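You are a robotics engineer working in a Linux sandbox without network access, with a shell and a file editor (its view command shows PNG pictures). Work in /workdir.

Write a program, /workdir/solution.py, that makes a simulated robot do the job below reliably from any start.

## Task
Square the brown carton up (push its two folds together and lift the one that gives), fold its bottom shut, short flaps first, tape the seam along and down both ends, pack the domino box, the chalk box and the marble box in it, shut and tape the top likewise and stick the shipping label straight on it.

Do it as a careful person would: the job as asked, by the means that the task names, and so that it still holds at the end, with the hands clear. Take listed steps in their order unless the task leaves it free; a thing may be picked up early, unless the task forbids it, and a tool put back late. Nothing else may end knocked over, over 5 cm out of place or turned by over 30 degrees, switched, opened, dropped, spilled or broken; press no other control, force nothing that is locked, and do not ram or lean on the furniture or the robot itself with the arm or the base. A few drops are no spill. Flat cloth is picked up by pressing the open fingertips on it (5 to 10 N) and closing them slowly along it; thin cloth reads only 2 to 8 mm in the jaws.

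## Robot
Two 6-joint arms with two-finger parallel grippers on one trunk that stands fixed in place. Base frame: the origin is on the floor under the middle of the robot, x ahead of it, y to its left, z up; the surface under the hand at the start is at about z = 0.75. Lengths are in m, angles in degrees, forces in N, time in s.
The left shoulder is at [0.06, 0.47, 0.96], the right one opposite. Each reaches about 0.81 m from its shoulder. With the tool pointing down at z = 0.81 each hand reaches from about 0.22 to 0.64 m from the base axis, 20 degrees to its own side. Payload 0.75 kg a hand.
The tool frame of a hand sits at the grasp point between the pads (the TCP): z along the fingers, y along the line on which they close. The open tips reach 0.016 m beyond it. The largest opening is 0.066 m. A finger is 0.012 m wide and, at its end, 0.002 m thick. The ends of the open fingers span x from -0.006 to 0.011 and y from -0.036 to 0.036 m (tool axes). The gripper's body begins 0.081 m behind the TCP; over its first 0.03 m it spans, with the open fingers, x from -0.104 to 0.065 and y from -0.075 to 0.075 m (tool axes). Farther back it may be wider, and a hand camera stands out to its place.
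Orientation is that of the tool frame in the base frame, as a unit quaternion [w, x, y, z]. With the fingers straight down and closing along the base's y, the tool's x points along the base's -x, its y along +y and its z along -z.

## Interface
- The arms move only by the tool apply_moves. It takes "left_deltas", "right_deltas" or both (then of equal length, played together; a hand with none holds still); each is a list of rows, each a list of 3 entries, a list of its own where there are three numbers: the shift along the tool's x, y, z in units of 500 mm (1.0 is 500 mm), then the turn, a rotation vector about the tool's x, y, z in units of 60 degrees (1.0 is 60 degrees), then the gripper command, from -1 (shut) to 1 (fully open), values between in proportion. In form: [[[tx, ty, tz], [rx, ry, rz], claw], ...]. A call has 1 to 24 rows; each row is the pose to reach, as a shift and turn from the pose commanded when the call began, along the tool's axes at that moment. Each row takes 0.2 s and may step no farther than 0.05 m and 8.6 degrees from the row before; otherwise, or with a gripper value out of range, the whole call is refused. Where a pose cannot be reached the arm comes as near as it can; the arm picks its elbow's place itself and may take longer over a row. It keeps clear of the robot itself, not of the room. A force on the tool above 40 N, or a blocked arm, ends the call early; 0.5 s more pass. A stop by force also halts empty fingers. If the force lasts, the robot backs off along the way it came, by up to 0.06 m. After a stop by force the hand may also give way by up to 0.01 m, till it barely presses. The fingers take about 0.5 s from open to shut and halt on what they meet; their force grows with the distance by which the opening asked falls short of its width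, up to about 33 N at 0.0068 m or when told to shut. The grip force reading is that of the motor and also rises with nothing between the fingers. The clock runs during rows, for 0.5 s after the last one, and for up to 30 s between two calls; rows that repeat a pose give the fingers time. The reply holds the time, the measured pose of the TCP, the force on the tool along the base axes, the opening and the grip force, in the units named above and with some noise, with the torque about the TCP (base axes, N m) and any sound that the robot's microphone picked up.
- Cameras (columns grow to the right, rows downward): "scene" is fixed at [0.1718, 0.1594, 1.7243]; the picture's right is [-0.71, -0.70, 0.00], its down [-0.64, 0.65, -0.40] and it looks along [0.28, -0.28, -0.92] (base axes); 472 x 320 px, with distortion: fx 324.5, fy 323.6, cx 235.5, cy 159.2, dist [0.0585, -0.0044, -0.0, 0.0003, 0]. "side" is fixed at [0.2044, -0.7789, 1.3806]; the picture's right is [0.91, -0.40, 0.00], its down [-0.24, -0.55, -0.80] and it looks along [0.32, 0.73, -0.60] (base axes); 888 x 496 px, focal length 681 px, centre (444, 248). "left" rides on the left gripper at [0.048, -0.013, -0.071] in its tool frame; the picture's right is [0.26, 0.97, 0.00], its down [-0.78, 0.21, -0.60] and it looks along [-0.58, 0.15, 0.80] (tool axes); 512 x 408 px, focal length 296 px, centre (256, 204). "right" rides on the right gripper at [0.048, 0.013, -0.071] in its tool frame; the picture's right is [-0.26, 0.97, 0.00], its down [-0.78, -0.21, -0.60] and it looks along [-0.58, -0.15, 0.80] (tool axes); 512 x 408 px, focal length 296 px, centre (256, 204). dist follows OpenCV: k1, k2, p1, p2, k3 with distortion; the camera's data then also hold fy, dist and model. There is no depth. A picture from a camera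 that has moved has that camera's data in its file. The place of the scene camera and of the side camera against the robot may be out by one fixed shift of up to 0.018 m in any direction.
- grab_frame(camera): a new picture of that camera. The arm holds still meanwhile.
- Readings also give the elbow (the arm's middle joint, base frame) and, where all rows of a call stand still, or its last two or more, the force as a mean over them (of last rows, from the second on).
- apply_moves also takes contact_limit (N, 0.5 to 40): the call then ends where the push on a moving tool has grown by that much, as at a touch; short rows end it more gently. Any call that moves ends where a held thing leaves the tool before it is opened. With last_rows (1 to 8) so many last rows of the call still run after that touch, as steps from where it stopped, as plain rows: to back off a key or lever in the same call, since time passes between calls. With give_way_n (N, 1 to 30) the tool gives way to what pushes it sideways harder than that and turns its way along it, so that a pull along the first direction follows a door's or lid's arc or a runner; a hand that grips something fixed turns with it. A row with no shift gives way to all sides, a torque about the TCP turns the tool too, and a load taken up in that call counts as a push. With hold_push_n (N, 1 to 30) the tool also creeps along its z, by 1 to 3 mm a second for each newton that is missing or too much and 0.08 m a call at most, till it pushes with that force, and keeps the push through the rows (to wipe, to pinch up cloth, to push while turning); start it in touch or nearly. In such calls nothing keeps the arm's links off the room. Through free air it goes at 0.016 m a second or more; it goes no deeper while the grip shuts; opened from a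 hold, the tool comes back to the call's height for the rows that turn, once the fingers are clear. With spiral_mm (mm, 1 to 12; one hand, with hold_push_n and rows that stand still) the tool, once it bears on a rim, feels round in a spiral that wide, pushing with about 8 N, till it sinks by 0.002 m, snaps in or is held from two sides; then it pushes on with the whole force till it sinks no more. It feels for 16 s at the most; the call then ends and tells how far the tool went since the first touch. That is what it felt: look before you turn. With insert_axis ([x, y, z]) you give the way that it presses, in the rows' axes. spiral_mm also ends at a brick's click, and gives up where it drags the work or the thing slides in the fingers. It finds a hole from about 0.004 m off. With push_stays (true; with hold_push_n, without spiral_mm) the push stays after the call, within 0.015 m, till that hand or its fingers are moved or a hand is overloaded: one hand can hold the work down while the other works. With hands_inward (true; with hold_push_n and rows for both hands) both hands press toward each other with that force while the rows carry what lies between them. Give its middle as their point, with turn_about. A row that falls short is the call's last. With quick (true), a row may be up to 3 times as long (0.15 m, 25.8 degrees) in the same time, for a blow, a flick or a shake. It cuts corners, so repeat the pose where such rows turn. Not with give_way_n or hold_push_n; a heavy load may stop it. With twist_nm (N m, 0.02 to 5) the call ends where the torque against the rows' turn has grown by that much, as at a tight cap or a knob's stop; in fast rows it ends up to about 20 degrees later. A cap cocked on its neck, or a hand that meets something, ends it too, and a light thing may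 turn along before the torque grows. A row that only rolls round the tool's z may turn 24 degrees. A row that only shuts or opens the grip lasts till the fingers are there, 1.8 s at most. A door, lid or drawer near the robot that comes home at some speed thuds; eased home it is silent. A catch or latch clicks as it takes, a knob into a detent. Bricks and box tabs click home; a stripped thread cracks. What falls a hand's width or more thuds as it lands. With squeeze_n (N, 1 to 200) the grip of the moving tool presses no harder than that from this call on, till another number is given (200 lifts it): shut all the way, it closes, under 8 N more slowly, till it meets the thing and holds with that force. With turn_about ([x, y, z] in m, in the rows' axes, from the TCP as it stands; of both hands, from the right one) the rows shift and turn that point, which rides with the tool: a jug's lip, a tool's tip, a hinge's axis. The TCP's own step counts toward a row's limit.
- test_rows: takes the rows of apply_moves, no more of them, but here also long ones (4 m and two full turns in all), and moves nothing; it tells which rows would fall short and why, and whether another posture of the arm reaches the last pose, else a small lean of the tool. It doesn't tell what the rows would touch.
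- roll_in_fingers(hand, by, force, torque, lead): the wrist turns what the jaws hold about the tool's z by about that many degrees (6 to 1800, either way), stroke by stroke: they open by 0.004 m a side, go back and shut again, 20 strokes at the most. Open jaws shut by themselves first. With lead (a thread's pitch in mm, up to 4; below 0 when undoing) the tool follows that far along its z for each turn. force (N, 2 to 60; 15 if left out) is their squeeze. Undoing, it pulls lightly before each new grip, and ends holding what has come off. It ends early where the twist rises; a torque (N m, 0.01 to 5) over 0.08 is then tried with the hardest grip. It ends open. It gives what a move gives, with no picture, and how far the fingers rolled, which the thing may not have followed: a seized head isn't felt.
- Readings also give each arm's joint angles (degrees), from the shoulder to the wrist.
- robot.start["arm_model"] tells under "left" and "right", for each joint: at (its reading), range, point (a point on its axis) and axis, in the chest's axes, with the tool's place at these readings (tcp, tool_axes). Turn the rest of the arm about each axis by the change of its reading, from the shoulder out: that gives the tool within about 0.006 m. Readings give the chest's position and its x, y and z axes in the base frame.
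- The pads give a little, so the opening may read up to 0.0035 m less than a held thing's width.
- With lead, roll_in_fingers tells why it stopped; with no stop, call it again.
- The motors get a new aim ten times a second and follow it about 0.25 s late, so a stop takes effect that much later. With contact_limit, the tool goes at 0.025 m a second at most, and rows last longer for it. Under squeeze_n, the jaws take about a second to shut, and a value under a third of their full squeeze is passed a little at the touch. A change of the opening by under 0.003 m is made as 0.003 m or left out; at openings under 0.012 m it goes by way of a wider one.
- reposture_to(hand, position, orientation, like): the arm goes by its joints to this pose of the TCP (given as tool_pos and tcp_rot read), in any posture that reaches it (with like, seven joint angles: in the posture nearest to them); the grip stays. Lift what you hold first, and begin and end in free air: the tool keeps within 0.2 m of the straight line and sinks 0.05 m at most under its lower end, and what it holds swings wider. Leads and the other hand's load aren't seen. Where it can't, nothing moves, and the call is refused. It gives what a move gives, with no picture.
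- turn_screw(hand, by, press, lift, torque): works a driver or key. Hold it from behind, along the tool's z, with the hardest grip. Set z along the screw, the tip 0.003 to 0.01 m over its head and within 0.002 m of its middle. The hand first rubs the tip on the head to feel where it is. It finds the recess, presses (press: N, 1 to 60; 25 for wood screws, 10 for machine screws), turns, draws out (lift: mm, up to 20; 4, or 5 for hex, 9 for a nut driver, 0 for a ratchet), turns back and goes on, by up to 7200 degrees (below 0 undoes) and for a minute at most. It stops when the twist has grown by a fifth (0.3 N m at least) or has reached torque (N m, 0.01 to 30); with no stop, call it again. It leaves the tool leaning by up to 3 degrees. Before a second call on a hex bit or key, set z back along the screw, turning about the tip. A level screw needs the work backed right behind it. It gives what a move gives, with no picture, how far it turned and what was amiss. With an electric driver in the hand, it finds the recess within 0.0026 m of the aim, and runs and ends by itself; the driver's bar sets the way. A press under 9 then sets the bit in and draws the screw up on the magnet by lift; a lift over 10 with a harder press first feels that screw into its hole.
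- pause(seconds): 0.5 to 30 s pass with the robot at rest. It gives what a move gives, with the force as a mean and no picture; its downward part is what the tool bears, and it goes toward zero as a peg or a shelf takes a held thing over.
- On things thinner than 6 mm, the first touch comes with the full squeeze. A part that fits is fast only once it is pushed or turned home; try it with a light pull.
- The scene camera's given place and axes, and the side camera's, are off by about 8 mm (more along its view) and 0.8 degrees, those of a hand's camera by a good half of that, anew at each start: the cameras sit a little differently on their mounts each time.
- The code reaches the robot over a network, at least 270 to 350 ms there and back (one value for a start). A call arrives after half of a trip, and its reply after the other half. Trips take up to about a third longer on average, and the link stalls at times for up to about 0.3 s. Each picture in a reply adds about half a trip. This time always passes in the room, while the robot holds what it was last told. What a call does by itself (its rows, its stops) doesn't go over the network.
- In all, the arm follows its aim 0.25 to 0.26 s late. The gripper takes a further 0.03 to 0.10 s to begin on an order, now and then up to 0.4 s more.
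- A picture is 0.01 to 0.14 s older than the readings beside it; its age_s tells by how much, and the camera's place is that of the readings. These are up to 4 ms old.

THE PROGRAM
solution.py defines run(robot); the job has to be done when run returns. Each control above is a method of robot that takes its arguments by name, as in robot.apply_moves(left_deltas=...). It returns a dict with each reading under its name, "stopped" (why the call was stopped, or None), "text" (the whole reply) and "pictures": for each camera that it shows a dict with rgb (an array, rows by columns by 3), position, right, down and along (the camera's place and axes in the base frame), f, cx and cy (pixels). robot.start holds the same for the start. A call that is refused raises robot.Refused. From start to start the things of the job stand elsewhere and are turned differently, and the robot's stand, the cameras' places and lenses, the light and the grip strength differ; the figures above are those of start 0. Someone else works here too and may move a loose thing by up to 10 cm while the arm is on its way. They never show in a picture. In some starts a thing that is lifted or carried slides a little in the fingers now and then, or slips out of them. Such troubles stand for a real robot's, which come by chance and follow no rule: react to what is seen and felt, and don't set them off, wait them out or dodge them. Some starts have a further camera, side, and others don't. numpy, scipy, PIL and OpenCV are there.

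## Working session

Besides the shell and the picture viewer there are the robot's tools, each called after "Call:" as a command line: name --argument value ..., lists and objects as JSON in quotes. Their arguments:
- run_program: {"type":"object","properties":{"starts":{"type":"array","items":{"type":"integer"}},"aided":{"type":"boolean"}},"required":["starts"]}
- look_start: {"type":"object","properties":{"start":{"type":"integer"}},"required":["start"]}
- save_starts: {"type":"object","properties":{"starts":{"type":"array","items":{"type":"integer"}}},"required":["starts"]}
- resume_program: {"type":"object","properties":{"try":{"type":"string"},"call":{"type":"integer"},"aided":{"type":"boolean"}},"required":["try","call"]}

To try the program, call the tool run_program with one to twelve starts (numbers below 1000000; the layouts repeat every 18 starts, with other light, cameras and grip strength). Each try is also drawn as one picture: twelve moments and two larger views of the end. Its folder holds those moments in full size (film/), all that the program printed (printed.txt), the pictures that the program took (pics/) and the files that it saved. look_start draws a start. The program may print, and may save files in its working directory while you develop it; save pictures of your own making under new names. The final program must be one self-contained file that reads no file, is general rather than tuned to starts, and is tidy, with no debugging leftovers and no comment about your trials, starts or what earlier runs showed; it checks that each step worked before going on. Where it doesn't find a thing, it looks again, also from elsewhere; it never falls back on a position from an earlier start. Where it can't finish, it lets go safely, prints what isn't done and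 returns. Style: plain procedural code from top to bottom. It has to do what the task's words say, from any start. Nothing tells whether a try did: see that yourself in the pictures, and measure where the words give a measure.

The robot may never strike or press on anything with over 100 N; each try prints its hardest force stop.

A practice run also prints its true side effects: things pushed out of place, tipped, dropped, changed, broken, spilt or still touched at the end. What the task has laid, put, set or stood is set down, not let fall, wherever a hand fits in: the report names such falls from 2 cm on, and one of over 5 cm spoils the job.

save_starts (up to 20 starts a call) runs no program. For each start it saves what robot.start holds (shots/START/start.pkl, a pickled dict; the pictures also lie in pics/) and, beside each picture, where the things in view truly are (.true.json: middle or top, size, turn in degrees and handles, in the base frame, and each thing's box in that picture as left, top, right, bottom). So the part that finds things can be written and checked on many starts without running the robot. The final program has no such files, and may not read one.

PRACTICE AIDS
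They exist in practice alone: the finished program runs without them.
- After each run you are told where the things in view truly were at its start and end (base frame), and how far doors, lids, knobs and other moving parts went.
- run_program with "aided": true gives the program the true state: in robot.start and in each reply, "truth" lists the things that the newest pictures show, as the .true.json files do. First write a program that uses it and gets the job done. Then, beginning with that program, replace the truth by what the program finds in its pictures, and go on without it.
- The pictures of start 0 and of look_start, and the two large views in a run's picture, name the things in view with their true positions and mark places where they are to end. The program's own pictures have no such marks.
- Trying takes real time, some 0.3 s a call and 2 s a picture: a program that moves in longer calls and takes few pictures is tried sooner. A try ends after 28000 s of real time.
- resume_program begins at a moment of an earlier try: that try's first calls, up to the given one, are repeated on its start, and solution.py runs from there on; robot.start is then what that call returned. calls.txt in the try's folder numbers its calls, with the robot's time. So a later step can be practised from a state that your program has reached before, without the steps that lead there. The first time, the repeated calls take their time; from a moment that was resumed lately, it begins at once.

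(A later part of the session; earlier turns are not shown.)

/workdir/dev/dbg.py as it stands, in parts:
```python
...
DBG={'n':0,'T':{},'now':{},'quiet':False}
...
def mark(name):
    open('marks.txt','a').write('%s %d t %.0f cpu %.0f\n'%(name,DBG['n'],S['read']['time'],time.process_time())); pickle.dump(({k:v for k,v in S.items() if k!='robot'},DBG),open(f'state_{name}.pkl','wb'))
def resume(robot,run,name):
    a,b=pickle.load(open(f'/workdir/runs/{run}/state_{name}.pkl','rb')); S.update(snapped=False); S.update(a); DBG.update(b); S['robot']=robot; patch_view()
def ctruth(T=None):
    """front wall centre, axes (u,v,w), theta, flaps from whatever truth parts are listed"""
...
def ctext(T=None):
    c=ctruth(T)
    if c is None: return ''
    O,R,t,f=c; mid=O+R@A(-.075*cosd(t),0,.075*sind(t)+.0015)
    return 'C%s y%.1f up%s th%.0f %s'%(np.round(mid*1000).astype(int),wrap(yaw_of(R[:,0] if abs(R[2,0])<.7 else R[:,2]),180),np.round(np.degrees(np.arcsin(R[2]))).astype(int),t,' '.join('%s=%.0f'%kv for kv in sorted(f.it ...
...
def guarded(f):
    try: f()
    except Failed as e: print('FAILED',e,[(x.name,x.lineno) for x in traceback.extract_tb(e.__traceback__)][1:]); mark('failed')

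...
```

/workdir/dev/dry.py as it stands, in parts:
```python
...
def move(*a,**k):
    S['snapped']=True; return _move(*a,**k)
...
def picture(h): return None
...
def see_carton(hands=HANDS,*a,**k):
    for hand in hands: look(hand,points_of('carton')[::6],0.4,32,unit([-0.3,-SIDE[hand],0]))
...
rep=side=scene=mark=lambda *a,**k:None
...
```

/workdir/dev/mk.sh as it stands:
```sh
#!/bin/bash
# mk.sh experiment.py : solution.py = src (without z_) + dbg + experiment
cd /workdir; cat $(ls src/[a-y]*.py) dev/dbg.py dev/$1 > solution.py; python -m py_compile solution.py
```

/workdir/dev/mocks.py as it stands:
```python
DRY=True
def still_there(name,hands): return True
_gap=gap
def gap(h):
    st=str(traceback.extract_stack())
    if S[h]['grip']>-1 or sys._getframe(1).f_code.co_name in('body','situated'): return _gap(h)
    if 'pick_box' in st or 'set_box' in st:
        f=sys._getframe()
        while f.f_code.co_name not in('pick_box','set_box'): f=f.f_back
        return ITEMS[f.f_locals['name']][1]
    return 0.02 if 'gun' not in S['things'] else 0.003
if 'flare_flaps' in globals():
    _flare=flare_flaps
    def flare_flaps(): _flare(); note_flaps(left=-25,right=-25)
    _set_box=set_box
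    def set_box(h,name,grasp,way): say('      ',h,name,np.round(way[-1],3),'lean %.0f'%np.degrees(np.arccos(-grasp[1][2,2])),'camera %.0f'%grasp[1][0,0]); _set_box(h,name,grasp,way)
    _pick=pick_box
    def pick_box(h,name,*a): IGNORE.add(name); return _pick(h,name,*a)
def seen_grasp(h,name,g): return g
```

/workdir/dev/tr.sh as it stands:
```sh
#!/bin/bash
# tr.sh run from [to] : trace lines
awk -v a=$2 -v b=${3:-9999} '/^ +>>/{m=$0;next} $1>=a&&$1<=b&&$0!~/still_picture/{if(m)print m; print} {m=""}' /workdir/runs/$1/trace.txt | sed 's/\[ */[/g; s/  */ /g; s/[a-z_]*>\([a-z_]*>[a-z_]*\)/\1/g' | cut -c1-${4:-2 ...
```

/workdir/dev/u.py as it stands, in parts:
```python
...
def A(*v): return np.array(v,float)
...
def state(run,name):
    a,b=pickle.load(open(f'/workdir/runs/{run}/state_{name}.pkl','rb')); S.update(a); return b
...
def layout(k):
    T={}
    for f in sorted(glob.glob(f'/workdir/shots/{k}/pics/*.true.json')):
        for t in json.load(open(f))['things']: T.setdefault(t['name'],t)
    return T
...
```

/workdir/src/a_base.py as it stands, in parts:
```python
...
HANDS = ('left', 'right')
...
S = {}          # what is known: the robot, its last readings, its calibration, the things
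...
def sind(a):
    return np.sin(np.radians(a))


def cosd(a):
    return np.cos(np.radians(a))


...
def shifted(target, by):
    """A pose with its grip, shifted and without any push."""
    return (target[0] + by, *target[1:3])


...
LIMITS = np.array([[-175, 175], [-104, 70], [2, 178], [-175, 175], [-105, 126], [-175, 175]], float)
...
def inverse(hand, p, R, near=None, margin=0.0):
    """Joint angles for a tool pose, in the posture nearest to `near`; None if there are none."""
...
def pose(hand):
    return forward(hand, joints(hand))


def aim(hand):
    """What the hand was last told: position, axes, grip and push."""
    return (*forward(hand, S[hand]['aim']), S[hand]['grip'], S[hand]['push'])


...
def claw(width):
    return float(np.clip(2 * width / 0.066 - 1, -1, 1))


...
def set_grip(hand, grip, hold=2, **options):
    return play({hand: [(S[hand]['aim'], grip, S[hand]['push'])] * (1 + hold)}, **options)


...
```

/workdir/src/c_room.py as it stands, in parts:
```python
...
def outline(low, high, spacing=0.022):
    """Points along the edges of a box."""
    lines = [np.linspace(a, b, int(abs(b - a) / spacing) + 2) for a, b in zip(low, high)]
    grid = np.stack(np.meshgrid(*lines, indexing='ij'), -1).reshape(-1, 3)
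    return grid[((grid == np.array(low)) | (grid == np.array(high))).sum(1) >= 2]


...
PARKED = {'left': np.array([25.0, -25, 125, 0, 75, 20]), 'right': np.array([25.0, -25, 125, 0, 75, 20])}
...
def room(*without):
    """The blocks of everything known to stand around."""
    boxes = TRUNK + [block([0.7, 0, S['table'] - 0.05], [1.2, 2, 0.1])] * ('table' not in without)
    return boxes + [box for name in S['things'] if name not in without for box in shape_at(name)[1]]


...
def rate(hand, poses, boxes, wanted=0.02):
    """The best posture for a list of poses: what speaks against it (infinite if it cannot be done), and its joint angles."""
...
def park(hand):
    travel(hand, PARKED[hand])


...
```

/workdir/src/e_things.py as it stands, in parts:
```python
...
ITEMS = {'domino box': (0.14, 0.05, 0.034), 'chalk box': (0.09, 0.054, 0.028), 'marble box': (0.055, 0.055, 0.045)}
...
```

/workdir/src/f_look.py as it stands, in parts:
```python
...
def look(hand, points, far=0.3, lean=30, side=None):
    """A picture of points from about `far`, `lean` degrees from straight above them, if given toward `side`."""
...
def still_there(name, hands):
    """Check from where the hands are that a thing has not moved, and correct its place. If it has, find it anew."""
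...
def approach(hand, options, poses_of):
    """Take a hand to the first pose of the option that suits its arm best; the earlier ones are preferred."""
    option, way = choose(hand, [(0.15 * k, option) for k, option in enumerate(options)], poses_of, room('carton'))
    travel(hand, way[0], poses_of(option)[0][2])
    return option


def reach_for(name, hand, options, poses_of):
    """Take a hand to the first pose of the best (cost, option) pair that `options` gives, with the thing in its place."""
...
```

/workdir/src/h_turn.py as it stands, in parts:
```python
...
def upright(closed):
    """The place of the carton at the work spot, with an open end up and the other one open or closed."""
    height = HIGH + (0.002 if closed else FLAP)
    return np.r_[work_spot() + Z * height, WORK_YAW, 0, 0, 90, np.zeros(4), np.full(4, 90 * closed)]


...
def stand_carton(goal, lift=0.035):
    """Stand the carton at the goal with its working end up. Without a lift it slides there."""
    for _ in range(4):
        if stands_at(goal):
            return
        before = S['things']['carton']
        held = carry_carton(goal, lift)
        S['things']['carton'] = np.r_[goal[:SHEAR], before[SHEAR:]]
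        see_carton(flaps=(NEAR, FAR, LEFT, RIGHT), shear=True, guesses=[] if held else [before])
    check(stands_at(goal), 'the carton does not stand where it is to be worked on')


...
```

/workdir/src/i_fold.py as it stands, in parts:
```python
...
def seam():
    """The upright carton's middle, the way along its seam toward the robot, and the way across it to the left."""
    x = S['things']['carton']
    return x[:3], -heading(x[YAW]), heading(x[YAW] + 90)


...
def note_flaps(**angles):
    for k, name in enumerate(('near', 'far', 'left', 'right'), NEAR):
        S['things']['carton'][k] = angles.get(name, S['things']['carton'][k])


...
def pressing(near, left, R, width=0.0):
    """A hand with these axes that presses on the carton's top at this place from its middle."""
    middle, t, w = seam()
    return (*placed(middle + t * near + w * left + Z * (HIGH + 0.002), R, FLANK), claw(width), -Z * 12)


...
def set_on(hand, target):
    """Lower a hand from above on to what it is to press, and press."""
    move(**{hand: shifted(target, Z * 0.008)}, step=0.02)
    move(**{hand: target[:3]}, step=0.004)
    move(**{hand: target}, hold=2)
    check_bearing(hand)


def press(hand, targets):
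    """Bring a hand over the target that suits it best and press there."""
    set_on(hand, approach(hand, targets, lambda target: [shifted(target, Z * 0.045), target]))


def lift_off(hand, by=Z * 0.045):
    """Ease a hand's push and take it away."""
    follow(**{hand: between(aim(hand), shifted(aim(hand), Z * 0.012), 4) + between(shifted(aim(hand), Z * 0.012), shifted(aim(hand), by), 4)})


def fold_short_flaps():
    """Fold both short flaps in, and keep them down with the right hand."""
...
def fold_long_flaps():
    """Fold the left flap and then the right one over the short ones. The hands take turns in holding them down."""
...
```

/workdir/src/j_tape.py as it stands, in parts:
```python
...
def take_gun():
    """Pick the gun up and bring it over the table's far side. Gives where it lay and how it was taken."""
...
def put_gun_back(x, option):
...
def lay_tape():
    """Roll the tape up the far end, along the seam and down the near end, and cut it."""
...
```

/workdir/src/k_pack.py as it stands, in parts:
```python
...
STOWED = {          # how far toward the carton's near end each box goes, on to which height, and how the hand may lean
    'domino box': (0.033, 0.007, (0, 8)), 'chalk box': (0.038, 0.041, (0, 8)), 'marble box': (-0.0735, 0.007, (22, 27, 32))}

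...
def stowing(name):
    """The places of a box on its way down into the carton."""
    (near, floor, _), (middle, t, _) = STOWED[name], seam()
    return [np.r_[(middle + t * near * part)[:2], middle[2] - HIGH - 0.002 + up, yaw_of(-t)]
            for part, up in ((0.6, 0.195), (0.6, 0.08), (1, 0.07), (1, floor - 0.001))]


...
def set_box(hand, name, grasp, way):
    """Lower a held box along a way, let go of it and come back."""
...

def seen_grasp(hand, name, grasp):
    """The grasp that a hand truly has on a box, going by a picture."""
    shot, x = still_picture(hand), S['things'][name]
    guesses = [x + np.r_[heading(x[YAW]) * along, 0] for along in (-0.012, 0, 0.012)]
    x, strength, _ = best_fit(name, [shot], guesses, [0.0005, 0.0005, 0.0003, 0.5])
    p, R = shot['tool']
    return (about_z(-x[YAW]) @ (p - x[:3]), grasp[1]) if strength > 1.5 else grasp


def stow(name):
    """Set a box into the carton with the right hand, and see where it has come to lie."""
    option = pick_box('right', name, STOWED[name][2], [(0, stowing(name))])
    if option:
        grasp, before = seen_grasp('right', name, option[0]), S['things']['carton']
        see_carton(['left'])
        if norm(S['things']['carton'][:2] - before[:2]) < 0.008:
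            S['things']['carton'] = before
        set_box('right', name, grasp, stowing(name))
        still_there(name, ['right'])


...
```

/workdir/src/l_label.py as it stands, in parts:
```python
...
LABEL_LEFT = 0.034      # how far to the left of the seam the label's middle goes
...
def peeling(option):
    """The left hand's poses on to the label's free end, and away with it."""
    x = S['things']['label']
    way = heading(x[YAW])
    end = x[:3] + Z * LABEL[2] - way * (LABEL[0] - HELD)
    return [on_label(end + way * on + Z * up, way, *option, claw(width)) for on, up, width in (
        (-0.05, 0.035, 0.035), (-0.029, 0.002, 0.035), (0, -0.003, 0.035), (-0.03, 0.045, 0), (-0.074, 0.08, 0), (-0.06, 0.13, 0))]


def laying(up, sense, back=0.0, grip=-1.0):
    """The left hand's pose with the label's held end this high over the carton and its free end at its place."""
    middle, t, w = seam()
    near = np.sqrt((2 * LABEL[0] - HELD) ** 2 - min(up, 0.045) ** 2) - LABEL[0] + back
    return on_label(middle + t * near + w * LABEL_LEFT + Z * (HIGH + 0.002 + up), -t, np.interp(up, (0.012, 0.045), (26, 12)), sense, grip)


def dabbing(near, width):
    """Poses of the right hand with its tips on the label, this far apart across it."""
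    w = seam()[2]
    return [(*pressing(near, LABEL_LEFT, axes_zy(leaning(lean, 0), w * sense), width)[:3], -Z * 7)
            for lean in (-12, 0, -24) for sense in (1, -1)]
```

View /workdir/runs/072_start2/film.png

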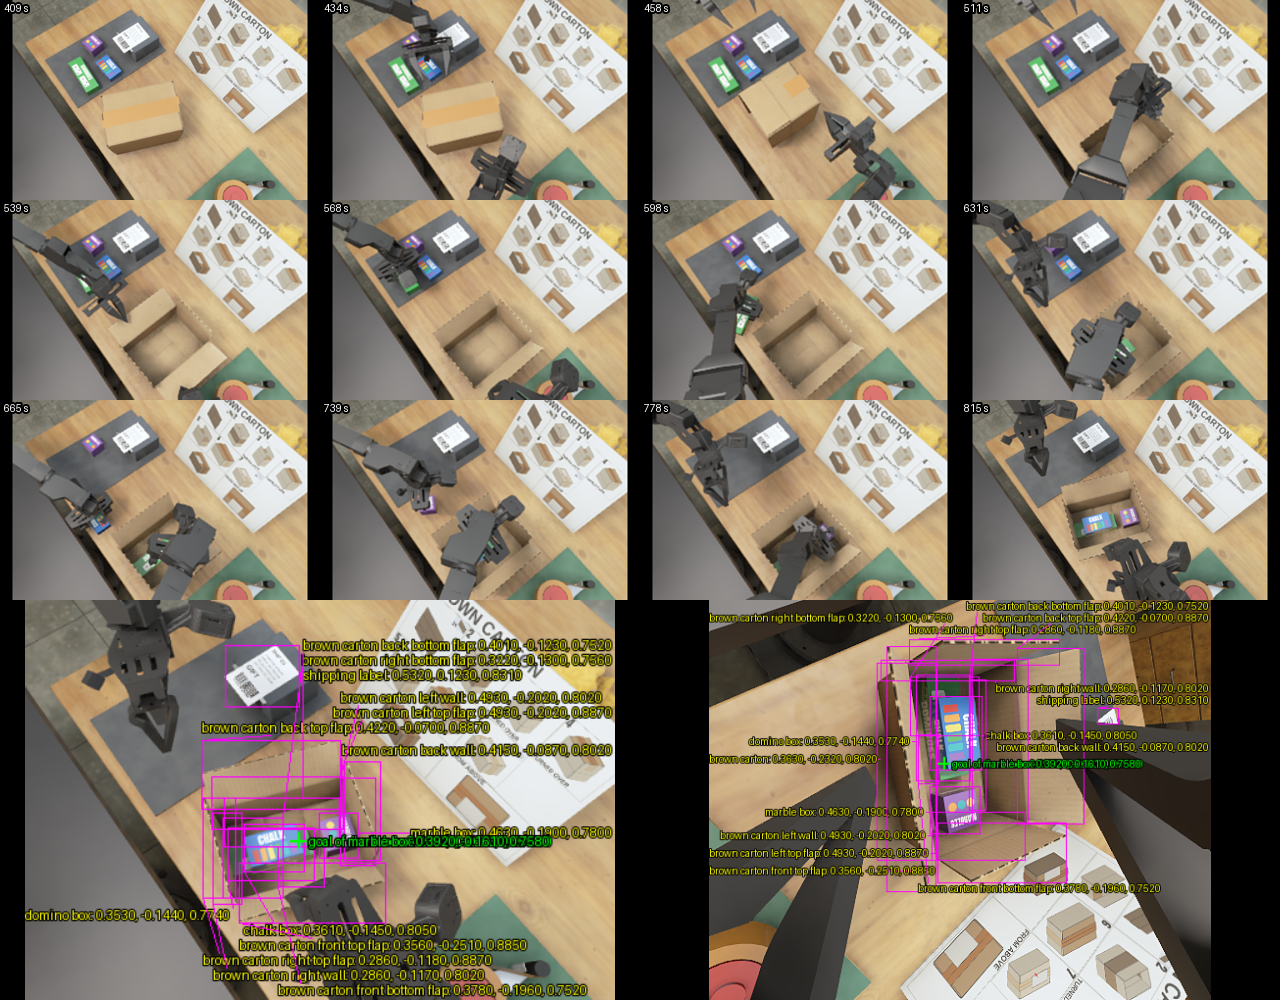

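```bash
cd /workdir && cat > dev/t.py <<'E'
exec(open('/workdir/dev/u.py').read())
for k in range(18):
    T=layout(k)
    g=lambda n:(np.round(A(*T[n]['centre'][:2])*1000).astype(int).tolist(),T[n]['yaw']) if n in T else None
    print(k,*[(n[:6],g(n)) for n in('shipping label','label feeder','domino box','brown carton','red tape gun')])
E
python dev/t.py; ls shots
```

```text
0 ('shippi', ([537, 139], -94.0)) ('label ', ([563, 137], -94.0)) ('domino', ([322, 154], -97.0)) ('brown ', ([440, -107], -120.0)) ('red ta', None)
1 ('shippi', ([487, 228], -95.0)) ('label ', None) ('domino', ([273, 247], -98.0)) ('brown ', None) ('red ta', None)
2 ('shippi', ([532, 123], -91.0)) ('label ', ([558, 123], -91.0)) ('domino', ([317, 127], -94.0)) ('brown ', ([440, -130], -105.0)) ('red ta', None)
3 ('shippi', ([606, 201], -83.0)) ('label ', ([632, 204], -83.0)) ('domino', ([393, 176], -86.0)) ('brown ', None) ('red ta', None)
4 ('shippi', ([615, 157], -83.0)) ('label ', ([641, 160], -83.0)) ('domino', ([402, 130], -86.0)) ('brown ', ([460, -139], -122.0)) ('red ta', None)
5 ('shippi', ([645, 93], -84.0)) ('label ', None) ('domino', ([432, 70], -87.0)) ('brown ', ([494, -171], -60.0)) ('red ta', None)
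6 ('shippi', ([375, 312], 106.0)) ('label ', ([350, 305], 106.0)) ('domino', ([583, 370], 103.0)) ('brown ', ([438, -65], -86.0)) ('red ta', None)
7 ('shippi', ([564, 155], -90.0)) ('label ', ([590, 155], -90.0)) ('domino', ([349, 155], -93.0)) ('brown ', ([470, -75], -90.0)) ('red ta', None)
8 ('shippi', ([585, 247], -89.0)) ('label ', None) ('domino', ([370, 245], -92.0)) ('brown ', None) ('red ta', None)
9 ('shippi', ([464, 155], -90.0)) ('label ', ([490, 155], -90.0)) ('domino', ([249, 155], -93.0)) ('brown ', ([416, -110], -106.0)) ('red ta', None)
10 ('shippi', ([582, 197], -84.0)) ('label ', ([607, 200], -84.0)) ('domino', ([368, 176], -87.0)) ('brown ', ([449, -80], -108.0)) ('red ta', None)
11 ('shippi', ([590, 86], -90.0)) ('label ', ([616, 86], -90.0)) ('domino', ([375, 87], -93.0)) ('brown ', ([412, -141], -81.0)) ('red ta', None)
12 ('shippi', ([588, 164], -82.0)) ('label ', None) ('domino', ([375, 133], -85.0)) ('brown ', ([424, -92], -88.0)) ('red ta', None)
13 ('shippi', ([532, 86], -89.0)) ('label ', ([558, 86], -89.0)) ('domino', ([317, 80], -92.0)) ('brown ', ([401, -146], -75.0)) ('red ta', None)
14 ('shippi', ([538, 149], -84.0)) ('label ', None) ('domino', ([324, 128], -87.0)) ('brown ', ([360, -139], -84.0)) ('red ta', None)
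15 ('shippi', ([515, 219], -90.0)) ('label ', None) ('domino', ([300, 219], -93.0)) ('brown ', ([407, -23], -105.0)) ('red ta', None)
16 ('shippi', ([554, 164], -90.0)) ('label ', ([580, 164], -90.0)) ('domino', ([339, 163], -93.0)) ('brown ', ([348, -93], -94.0)) ('red ta', None)
17 ('shippi', ([468, 81], -86.0)) ('label ', ([494, 83], -86.0)) ('domino', ([254, 68], -89.0)) ('brown ', ([336, -197], -83.0)) ('red ta', None)
0
1
10
11
12
13
14
15
16
17
2
3
4
5
6
7
8
9
```

```bash
cd /workdir && python - <<'E'
def sub(p,a,b,c=1):
    s=open(p).read(); assert a in s,(p,a); open(p,'w').write(s.replace(a,b,c))
sub('src/l_label.py',"(-0.05, 0.035, 0.035), (-0.029, 0.002, 0.035), (0, -0.003, 0.035), (-0.03, 0.045, 0), (-0.074, 0.08, 0), (-0.06, 0.13, 0))]",
"(-0.035, 0.04, 0.035), (-0.027, 0.002, 0.035), (0, -0.003, 0.035), (-0.02, 0.035, 0), (-0.03, 0.08, 0), (-0.02, 0.12, 0))]")
p='src/k_pack.py'; s=open(p).read()
a=s.index('def seen_grasp'); b=s.index('def stow(')
s=s[:a]+s[b:]
s=s.replace("grasp, before = seen_grasp('right', name, option[0]), S['things']['carton']","before = S['things']['carton']")
s=s.replace("set_box('right', name, grasp, stowing(name))\n","set_box('right', name, option[0], stowing(name))\n        still_there('carton', ['right'])\n")
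s=s.replace("(0.033, 0.007, (0, 8)), 'chalk box': (0.038,","(0.032, 0.007, (0, 8)), 'chalk box': (0.035,")
open(p,'w').write(s)
E
cat > dev/e52.py <<'E'
def lab(tag):
    l=DBG['now'].get('shipping label'); m,t,w=seam(); c=ctruth()
    if c: m=c[0]+c[1]@A(-.075*cosd(c[2]),0,.075*sind(c[2])+.0015)
    print(tag,DBG['n'],l and (np.round(A(t,w,Z)@(l['centre']-m)*1000),l['yaw'],l['tilt'],l['foot_top_z']),ctext()[:40],np.round(A(t,w,Z)@(pose('left')[0]-seam()[0])*1000))
if 'DRY' in sys.argv[0].upper() if 'sys' in globals() else 0: lab=lambda t:0
def label():
    opts=[(abs(p-22)/20+min(rate('left',[laying(u,s) for u in(.1,.045,.012)],room('carton'))[0],99),(p,s)) for p in(22,30,38) for s in(1,-1)]
    option=reach_for('label','left',lambda:opts,peeling); P=peeling(option); s=option[1]
    print(option)
    move(left=P[1],hold=1); move(left=P[2],step=.008,hold=1); picture('left'); set_grip('left',-1,hold=4,squeeze_n=200)
    move(left=P[3],step=.005); move(left=P[4],step=.008); move(left=P[5],step=.02); picture('left'); lab('peeled')
    S['left']['load']=outline([-.038,-.04,0],[.038,.04,.115])
    approach('left',[s],lambda s:[laying(u,s) for u in(.1,.045,.012)])
    S['left']['load']=None; S['sense']=s
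    m,t,w=seam(); look('right',m+Z*.12+w*.034+np.outer((-.06,0,.06),t),.3,45,-w); lab('over'); mark('hover')
    for up in(.06,.05,.04,.03,.02):
        move(left=laying(up,s),step=.005,hold=1); picture('right'); lab(up)
    mark('laid')
    press('right',dabbing(-.04,.05)); lab('pressed'); picture('left')
    move(left=laying(.02,s,0,claw(.014)),hold=3); picture('left'); lab('opened')
    move(left=laying(.018,s,.03,claw(.014)),step=.004,hold=1); picture('left'); lab('out')
    move(left=laying(.06,s,.06,claw(.014))); park('left'); lab('away')
    R=aim('right')[1]
    for near in(-.015,.015,.04):
        move(right=shifted(aim('right'),Z*.025),step=.01); T=pressing(near,LABEL_LEFT,R,.05); move(right=shifted(T,Z*.025)); set_on('right',(*T[:3],-Z*7)); lab(near)
    lift_off('right'); look('left',m+Z*.05+w*.034+np.outer((-.06,0,.06),t),.3,30); lab('end')
def stages():
    if 'DRY' in globals():
        S['things']['carton']=upright(True); note_flaps(near=90,far=90,left=90,right=90)
        for n in ITEMS: del S['things'][n]
        for h in HANDS: S[h]['aim']=PARKED[h]
    else:
        fold_short_flaps(); rep('short2'); fold_long_flaps(); rep('folded2'); see_carton(['right']); rep('seen2')
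        taken=take_gun(); S['taken']=taken; rep('gun2'); lay_tape(); rep('taped2'); put_gun_back(*taken); see_carton(); rep('back2')
    label()
def run(robot):
    resume(robot,'072_start2','slid'); DBG['quiet']=True
    guarded(stages)
E
python dev/dry.py e52.py $(cat dev/all.txt) 2>&1 | cut -c1-150 | grep -v "l:label=[0-9] "; bash dev/mk.sh e52.py
```

```text
009_start0
(22, 1)
    ok, robot time 78 cpu 1
009_start1
(22, 1)
    ok, robot time 79 cpu 1
060_start2
(22, 1)
    ok, robot time 78 cpu 1
060_start3
(22, 1)
    ok, robot time 78 cpu 1
060_start4
(22, 1)
    ok, robot time 78 cpu 1
060_start5
(22, 1)
    ok, robot time 77 cpu 1
060_start6
    FAILED [('label', 8), ('reach_for', 143), ('choose', 106)] the left arm has no room or no reach
009_start7
(22, 1)
    ok, robot time 78 cpu 1
060_start8
(22, 1)
    ok, robot time 79 cpu 1
```

Call:
resume_program --try "072_start2" --call 368 --aided true

```text
start 2: the program ran to its end; ended at 1030 s after 93 calls; force stops 0; side effects: parcel back top is still touched; parcel gun is still touched; picture: runs/073_start2/film.png
truly, at the start (base frame, m): brown carton middle [0.44, -0.13, 0.752], turned -105.0 degrees; domino box middle [0.317, 0.127, 0.773], turned -94.0 degrees; brown carton inside top [0.397, -0.118, 0.828], turned -105.0 degrees; chalk box middle [0.407, 0.101, 0.77], turned -87.0 degrees; marble box middle [0.414, 0.21, 0.778], turned -83.0 degrees; shipping label middle [0.532, 0.123, 0.831], turned -91.0 degrees; brown carton front bottom flap middle [0.354, -0.106, 0.752], turned to 0.0 degrees (shut 90.0, open 0.0); brown carton left bottom flap middle [0.367, -0.073, 0.758], turned to 0.0 degrees (shut 90.0, open 0.0); brown carton back bottom flap middle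 [0.314, -0.251, 0.761], turned to 0.0 degrees (shut 90.0, open 0.0); brown carton left wall middle [0.449, -0.096, 0.758], turned to 2.0 degrees (shut 90.0, open 0.0); black packing board middle [0.433, 0.16, 0.753], turned -91.0 degrees; brown carton back wall middle [0.4, -0.274, 0.761], turned to 178.0 degrees (shut 90.0, open 0.0); brown carton left top flap middle [0.531, -0.118, 0.758], turned to 0.0 degrees (shut 90.0, open 0.0); brown carton front top flap middle [0.525, -0.153, 0.752], turned to 0.0 degrees (shut 90.0, open 0.0); label feeder middle [0.558, 0.123, 0.793], turned -91.0 degrees; brown carton back top flap middle [0.486, -0.298, 0.761], turned to 0.0 degrees (shut 90.0, open 0.0)
truly, at the end (base frame, m): brown carton middle [0.37, -0.236, 0.802], turned 159.0 degrees; domino box middle [0.358, -0.148, 0.774], turned -20.0 degrees; chalk box middle [0.365, -0.15, 0.805], turned -19.0 degrees; marble box middle [0.468, -0.191, 0.78], turned -109.0 degrees; shipping label middle [0.532, 0.123, 0.831], turned -91.0 degrees; brown carton back top flap middle [0.404, -0.126, 0.853], turned to 90.0 degrees (shut 90.0, open 0.0); brown carton back wall middle [0.418, -0.09, 0.802], turned to 92.6 degrees (shut 90.0, open 0.0); red tape gun middle [0.222, -0.087, 0.945], turned -16.0 degrees; brown carton right top flap middle [0.325, -0.136, 0.849], turned to 89.7 degrees (shut 90.0, open 0.0); brown carton left top flap middle [0.462, -0.191, 0.849], turned to 89.7 degrees (shut 90.0, open 0.0); brown carton front top flap middle [0.38, -0.209, 0.877], turned to 51.0 degrees (shut 90.0, open 0.0); brown carton back bottom flap middle [0.404, -0.126, 0.752], turned to 90.0 degrees (shut 90.0, open 0.0); brown carton right wall middle [0.289, -0.124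, 0.802], turned to 87.4 degrees (shut 90.0, open 0.0); brown carton right bottom flap middle [0.325, -0.136, 0.755], turned to 89.7 degrees (shut 90.0, open 0.0); brown carton left wall middle [0.499, -0.203, 0.802], turned to 87.4 degrees (shut 90.0, open 0.0); brown carton left bottom flap middle [0.462, -0.191, 0.755], turned to 89.7 degrees (shut 90.0, open 0.0)
truly, parts that move: brown carton front bottom flap turns from 90 (shut) to 0 (open) degrees: 0 at the start, 0 to 90.3 on the way, 90 at the end; brown carton left bottom flap turns from 90 (shut) to 0 (open) degrees: 0 at the start, 0 to 90 on the way, 89.7 at the end; brown carton back bottom flap turns from 90 (shut) to 0 (open) degrees: 0 at the start, 0 to 90.3 on the way, 90 at the end; brown carton left wall turns from 90 (shut) to 0 (open) degrees: 2 at the start, 2 to 87.5 on the way, 87.4 at the end; brown carton back wall turns from 90 (shut) to 0 (open) degrees: 178 at the start, 92.5 to 178 on the way, 92.6 at the end; brown carton left top flap turns from 90 (shut) to 0 (open) degrees: 0 at the start, 0 to 103.9 on the way, 89.7 at the end; brown carton front top flap turns from 90 (shut) to 0 (open) degrees: 0 at the start, -66.3 to 90.3 on the way, 51 at the end; brown carton back top flap turns from 90 (shut) to 0 (open) degrees: 0 at the start, -59.8 to 90.3 on the way, 90 at the end
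short2 376 [ 398. -161.  807.] [-22.   0.   0.  87.  90.  90. -30. -34.] C[ 389 -160  802] y-22.3 up[ 0 90  0] th87 babo=90 bat=-28 fbo=90 ft=-32 lbo=90 lt=104 rbo=90 rt=103
folded2 411 [ 398. -161.  807.] [-22.   0.   0.  87.  90.  90.  90.  90.] C[ 389 -160  802] y-22.4 up[ 0 90  0] th87 babo=90 bat=90 fbo=90 ft=90 lt=90 rbo=90 rt=90
seen2 414 [ 396. -160.  805.] [-22.   0.   0.  87.  90.  90.  90.  90.] C[ 389 -160  802] y-22.4 up[ 0 90  0] th87 babo=90 bat=90 fbo=90 ft=90 lbo=90 lt=90 rbo=90 rt=90
gun2 436 [ 396. -160.  805.] [-22.   0.   0.  87.  90.  90.  90.  90.] C[ 389 -160  802] y-22.4 up[ 0 90  0] th87 babo=90 bat=90 fbo=90 ft=90 lbo=90 lt=90 rbo=90
FAILED the tape is not cut [('stages', 1997), ('lay_tape', 1691), ('check', 20)]
```

```bash
cd /workdir && cat > dev/t.py <<'E'
exec(open('/workdir/dev/u.py').read())
state('060_start6','survey'); x=S['things']['label']; print(x)
for n in ITEMS: del S['things'][n]
for p in (22,30,38,45,52):
  for s in (1,-1):
    P=peeling((p,s)); old=LIMITS.copy(); LIMITS[4]=[-150,170]
    print(p,s,[None if q is None else np.round(q).astype(int).tolist() for q in [inverse('left',*T[:2]) for T in P[::2]+P[-1:]]]); LIMITS[:]=old
E
python dev/t.py
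```

```text
[  0.3728   0.3182   0.758  196.8251]
22 1 [[7, 63, 43, 32, 135, 123], [8, 60, 60, 28, 123, 116], [7, 58, 46, 33, 137, 125], [7, 53, 49, 35, 139, 128]]
22 -1 [[7, 64, 42, 32, 135, -56], [9, 60, 59, 29, 123, -63], [7, 59, 45, 34, 137, -54], [8, 53, 48, 36, 139, -51]]
30 1 [[7, 57, 51, 26, 127, 119], [9, 54, 66, 25, 115, 115], [8, 53, 51, 28, 130, 122], [8, 48, 53, 30, 133, 124]]
30 -1 [[8, 58, 50, 27, 127, -60], [9, 55, 65, 25, 116, -65], [8, 53, 51, 28, 130, -58], [8, 48, 52, 30, 133, -55]]
38 1 [[8, 51, 58, 22, 119, 117], [10, 48, 72, 22, 107, 114], [8, 47, 58, 23, 122, 119], [9, 42, 58, 25, 126, 122]]
38 -1 [[8, 51, 57, 23, 119, -62], [10, 49, 71, 22, 108, -66], [9, 47, 57, 24, 123, -60], [9, 43, 57, 25, 126, -58]]
45 1 [[9, 46, 64, 19, 111, 116], [11, 44, 77, 19, 100, 114], [9, 42, 63, 20, 116, 118], [10, 38, 63, 21, 120, 120]]
45 -1 [[9, 46, 63, 20, 111, -64], [11, 44, 77, 20, 100, -66], [9, 42, 62, 20, 116, -62], [10, 38, 62, 22, 120, -59]]
52 1 [[10, 41, 70, 17, 104, 116], [12, 39, 83, 17, 93, 114], [10, 37, 69, 17, 108, 117], [11, 33, 68, 18, 113, 119]]
52 -1 [[10, 41, 69, 17, 104, -64], [12, 39, 82, 17, 93, -66], [10, 37, 68, 17, 109, -62], [11, 33, 67, 18, 113, -60]]
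```

```bash
cd /workdir && wc -l src/*.py && bash dev/tr.sh 073_start2 412 470 260
```

```text
  373 src/a_base.py
  166 src/b_calib.py
  180 src/c_room.py
  202 src/d_vision.py
   97 src/e_things.py
  148 src/f_look.py
  131 src/g_square.py
  139 src/h_turn.py
  150 src/i_fold.py
  118 src/j_tape.py
  150 src/k_pack.py
   34 src/l_label.py
 1888 total
412 t=915 see_carton>look>travel R [388 -319 1070] e[-1 0 -2] F[2 0 -4] g66.1 | C[389 -160 802] y-22.4 up[0 90 0] th87 babo=90 bat=90 fbo=90 ft=90 lbo=90 lt=90 rbo=90 rt=90
415 t=924 take_gun>reach_for>travel R [420 -469 957] e[35 95 72] F[0 1 4] g50.0 | C[389 -160 802] y-22.4 up[0 90 0] th87 babo=90 bat=90 fbo=90 ft=90 lbo=90 lt=90 rbo=90 rt=90
416 t=928 take_gun>reach_for>travel R [385 -565 886] e[1 -1 1] F[1 0 3] g50.0 | C[389 -160 802] y-22.4 up[0 90 0] th87 babo=90 bat=90 fbo=90 ft=90 lt=90 rbo=90 rt=90
419 t=933 take_gun>reach_forstill_there>findlook>travel R [445 -496 1036] e[0 0 0] F[2 -1 -4] g66.1 | C[389 -160 802] y-22.4 up[0 90 0] th87 babo=90 bat=90 fbo=90 ft=90 lbo=90 lt=90 rbo=90
422 t=937 take_gun>reach_forstill_there>findlook>travel R [373 -522 986] e[2 1 0] F[5 -2 1] g66.1 | C[389 -160 802] y-22.4 up[0 90 0] th87 babo=90 bat=90 fbo=90 ft=90 lbo=90 lt=90 rbo=90
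425 t=942 take_gun>reach_for>travel R [389 -559 889] e[0 0 2] F[-6 0 0] g50.0 | C[389 -160 802] y-22.4 up[0 90 0] th87 babo=90 bat=90 fbo=90 ft=90 lbo=90 lt=90 rbo=90
428 t=946 guarded>take_gun R [391 -559 887] e[1 0 1] F[-6 2 0] g50.0 | C[389 -160 802] y-22.4 up[0 90 0] th87 babo=90 bat=90 fbo=90 ft=90 lbo=90 lt=90 rbo=90
429 t=948 guarded>take_gun R [392 -559 787] e[1 0 0] F[2 0 2] g50.0 | C[389 -160 802] y-22.4 up[0 90 0] th87 babo=90 bat=90 fbo=90 ft=90 lbo=90 lt=90 rbo=90 G piv0 inp1 tool[179 35 2] carton[-319 -294 -17]
430 t=950 take_gun>set_grip R [391 -559 786] e[1 0 0] F[1 0 3] g22.0 | C[389 -160 802] y-22.4 up[0 90 0] th87 babo=90 bat=90 fbo=90 ft=90 lbo=90 lt=90 rbo=90 G piv0 inp1 tool[179 33 1] carton[-319 -295 -17]
431 t=954 guarded>take_gun R [436 -536 894] e[0 1 -4] F[-3 3 -1] g21.8 | C[389 -160 802] y-22.4 up[0 90 0] th87 babo=90 bat=90 fbo=90 ft=90 lbo=90 lt=90 rbo=90 G piv2 inp-0 tool[182 39 6] carton[-324 -313 -32]
432 t=956 guarded>take_gun R [418 -533 1012] e[1 -1 1] F[5 -4 -8] g21.8 | C[389 -160 802] y-22.4 up[0 90 0] th87 babo=90 bat=90 fbo=90 ft=90 lbo=90 lt=90 rbo=90 G piv2 inp1 tool[181 41 5] carton[-328 -315 117]
433 t=961 guarded>take_gun R [504 -427 1105] e[-44 43 -106] F[1 -1 -8] g21.8 | C[389 -160 802] y-22.4 up[0 90 0] th87 babo=90 bat=90 fbo=90 ft=90 lbo=90 lt=90 rbo=90 G piv3 inp-0 tool[186 26 5] carton[-152 -54 401]
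434 t=965 guarded>take_gun R [549 -471 1212] e[0 -1 2] F[0 -1 -7] g21.8 | C[389 -160 802] y-22.4 up[0 90 0] th87 babo=90 bat=90 fbo=90 ft=90 lbo=90 lt=90 rbo=90 G piv3 inp-0 tool[191 34 5] carton[-208 -214 225]
435 t=967 take_gun>reposture | C[389 -160 802] y-22.4 up[0 90 0] th87 babo=90 bat=90 fbo=90 ft=90 lbo=90 lt=90 rbo=90 G piv3 inp-1 tool[190 32 3] carton[-302 -176 327]
436 t=970 guarded>take_gun R [511 -343 1255] e[1 -1 1] F[8 0 -3] g21.8 | C[389 -160 802] y-22.4 up[0 90 0] th87 babo=90 bat=90 fbo=90 ft=90 lbo=90 lt=90 rbo=90 G piv3 inp1 tool[190 40 5] carton[-140 -92 265]
437 t=972 guarded>lay_tape R [600 -235 1117] e[1 1 3] F[-8 -2 -5] g21.8 | C[389 -160 802] y-22.4 up[0 90 0] th87 babo=90 bat=90 fbo=90 ft=90 lbo=90 lt=90 rbo=90 G piv3 inp0 tool[191 42 8] carton[-149 18 133]
438 t=974 guarded>lay_tape R [599 -234 982] e[1 2 3] F[2 1 -2] g21.8 | C[389 -160 802] y-22.4 up[0 90 0] th87 babo=90 bat=90 fbo=90 ft=90 lbo=90 lt=90 rbo=90 G piv3 inp-0 tool[191 40 8] carton[-137 19 3]
439 t=977 guarded>lay_tape R [586 -229 979] e[-1 3 1] F[12 -1 -7] g22.9 | C[389 -160 802] y-22.4 up[0 90 0] th87 babo=90 bat=90 fbo=90 ft=90 lbo=90 lt=90 rbo=90 G piv4 inp-6 tool[195 22 9] carton[-126 19 -1]
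440 t=979 guarded>lay_tape R [584 -228 1029] e[-3 3 -2] F[5 -2 -10] g23.0 | C[389 -160 802] y-22.4 up[0 90 0] th87 babo=90 bat=90 fbo=90 ft=90 lbo=90 lt=90 rbo=90 G piv4 inp-7 tool[196 19 10] carton[-125 17 47]
441 t=981 guarded>lay_tape R [580 -225 1047] e[-4 5 -2] F[1 0 -9] g21.8 | C[389 -160 802] y-22.4 up[0 90 0] th87 babo=90 bat=90 fbo=90 ft=90 lbo=90 lt=90 rbo=90 G piv5 inp1 tool[194 43 13] carton[-93 21 78]
442 t=984 guarded>lay_tape R [553 -216 1049] e[3 0 1] F[9 0 -7] g21.8 | C[389 -160 802] y-22.4 up[0 90 0] th87 babo=90 bat=90 fbo=90 ft=90 lbo=90 lt=90 rbo=90 G piv5 inp0 tool[193 42 12] carton[-92 22 66]
443 t=986 guarded>lay_tape R [539 -211 1054] e[1 1 3] F[8 2 2] g21.8 | C[389 -160 802] y-22.4 up[0 90 0] th87 babo=90 bat=90 fbo=90 ft=90 lbo=90 lt=90 rbo=90 G piv6 inp1 tool[192 43 14] carton[-91 23 66]
444 t=991 guarded>lay_tape R [393 -152 1059] e[1 0 1] F[7 1 2] g21.8 | C[389 -160 802] y-22.4 up[0 90 0] th87 babo=90 bat=90 fbo=90 ft=90 lbo=90 lt=90 rbo=90 G piv5 inp-0 tool[189 41 10] carton[-29 18 65]
445 t=993 lay_tape>lift_off L [339 -72 926] e[1 -2 0] F[4 -10 -2] g43.6 | C[389 -160 802] y-22.4 up[0 90 0] th87 babo=90 bat=90 fbo=90 ft=90 lbo=90 lt=90 rbo=90 G piv5 inp0 tool[189 42 10] carton[-29 18 65]
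446 t=997 lay_tape>pressapproach>travel L [419 -96 920] e[-1 1 1] F[-9 9 1] g0.0 | C[389 -160 802] y-22.4 up[0 90 0] th87 babo=90 bat=90 fbo=90 ft=90 lbo=90 lt=90 rbo=90 G piv5 inp0 tool[189 42 10] carton[-28 17 65]
447 t=998 lay_tape>press>set_on L [420 -97 884] e[0 0 2] F[2 -2 3] g0.0 | C[389 -160 802] y-22.4 up[0 90 0] th87 babo=90 bat=90 fbo=90 ft=90 lbo=90 lt=90 rbo=90 G piv5 inp0 tool[189 42 10] carton[-28 17 65]
448 t=999 lay_tape>press>set_on L [420 -98 878] e[0 -1 4] F[4 -6 6] g0.0 | C[389 -160 802] y-22.4 up[0 90 0] th87 babo=90 bat=90 fbo=90 ft=90 lbo=90 lt=90 rbo=90 G piv5 inp0 tool[189 42 10] carton[-28 17 65]
449 t=1001 lay_tape>press>set_on L [419 -96 878] e[-1 1 4] F[8 -9 22] g0.0 | C[389 -160 802] y-22.4 up[0 90 0] th87 babo=90 bat=90 fbo=90 ft=90 lbo=90 lt=90 rbo=90 G piv5 inp-0 tool[189 42 10] carton[-27 17 65]
450 t=1006 guarded>lay_tape R [244 -93 1025] e[2 -2 -2] F[2 0 5] g22.5 | C[389 -160 802] y-22.4 up[0 90 0] th87 babo=90 bat=90 fbo=90 ft=53 lbo=90 lt=90 rbo=90 G piv6 inp-4 tool[188 27 13] carton[53 17 64]
451 t=1009 guarded>lay_tape R [169 -61 999] e[2 -1 -4] F[1 -6 3] g22.5 | C[389 -160 802] y-22.4 up[0 90 0] th87 babo=90 bat=90 fbo=90 ft=53 lbo=90 lt=90 rbo=90 G piv6 inp-4 tool[187 25 14] carton[107 19 63]
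452 t=1011 guarded>lay_tape R [153 -53 1007] e[0 2 3] F[0 -5 -3] g21.8 | C[389 -160 802] y-22.4 up[0 90 0] th87 babo=90 bat=90 fbo=90 ft=53 lbo=90 lt=90 rbo=90 G piv5 inp-0 tool[187 38 10] carton[129 21 65]
453 t=1013 guarded>lay_tape R [155 -54 986] e[0 1 4] F[-1 2 0] g21.8 | C[389 -160 802] y-22.4 up[0 90 0] th87 babo=90 bat=90 fbo=90 ft=53 lbo=90 lt=90 rbo=90 G piv5 inp-0 tool[185 38 10] carton[128 22 45]
454 t=1014 guarded>lay_tape R [165 -58 982] e[4 -1 0] F[-5 4 -4] g23.8 | C[389 -160 802] y-22.4 up[0 90 0] th87 babo=90 bat=90 fbo=90 ft=53 lbo=90 lt=90 rbo=90 G piv4 inp8 tool[179 65 7] carton[126 15 31]
 > ['heard: rip'] [[47, 56, 48, 50, 56, -78], [83, 18, 147, 17, -76, -65]]
455 t=1017 guarded>lay_tape R [165 -60 936] e[4 -3 1] F[-4 -2 1] g23.9 | C[389 -160 802] y-22.4 up[0 90 0] th87 babo=90 bat=90 fbo=90 ft=53 lbo=90 lt=90 rbo=90 G piv4 inp10 tool[176 72 7] carton[128 12 -16]
456 t=1019 guarded>lay_tape R [180 -63 945] e[6 0 -3] F[-4 6 -13] g24.1 | C[389 -160 802] y-22.4 up[0 90 0] th87 babo=90 bat=90 fbo=90 ft=53 lbo=90 lt=90 rbo=90 G piv4 inp10 tool[176 72 6] carton[128 13 -18]
457 t=1021 guarded>lay_tape R [187 -67 959] e[-2 2 -1] F[-8 9 -10] g23.9 | C[391 -161 802] y-21.5 up[0 90 0] th87 babo=90 bat=90 fbo=90 ft=51 lbo=90 lt=90 rbo=90 G piv1 inp10 tool[178 71 -2] carton[136 9 -14]
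458 t=1023 guarded>lay_tape R [207 -75 972] e[2 1 3] F[-5 7 -8] g23.8 | C[394 -163 802] y-20.6 up[0 90 0] th87 babo=90 bat=90 fbo=90 ft=51 lbo=90 lt=90 rbo=90 G piv3 inp9 tool[179 70 3] carton[133 14 -7]
459 t=1025 guarded>lay_tape R [222 -81 983] e[-1 2 6] F[-7 6 -5] g23.9 | C[394 -163 802] y-20.6 up[0 90 0] th87 babo=90 bat=90 fbo=90 ft=51 lbo=90 lt=90 rbo=90 G piv3 inp9 tool[179 70 4] carton[138 19 -4]
460 t=1027 guarded>lay_tape R [239 -87 993] e[-2 3 10] F[-8 4 -2] g24.5 | C[394 -163 802] y-20.6 up[0 90 0] th87 babo=90 bat=90 fbo=90 ft=51 lbo=90 lt=90 rbo=90 G piv1 inp12 tool[177 78 -2] carton[146 15 -1]
461 t=1030 guarded>lay_tape R [195 -72 985] e[0 -1 0] F[-1 -3 -7] g22.7 | C[394 -163 802] y-20.6 up[0 90 0] th87 babo=90 bat=90 fbo=90 ft=51 lbo=90 lt=90 rbo=90 G piv3 inp6 tool[185 58 4] carton[176 13 -7]
```

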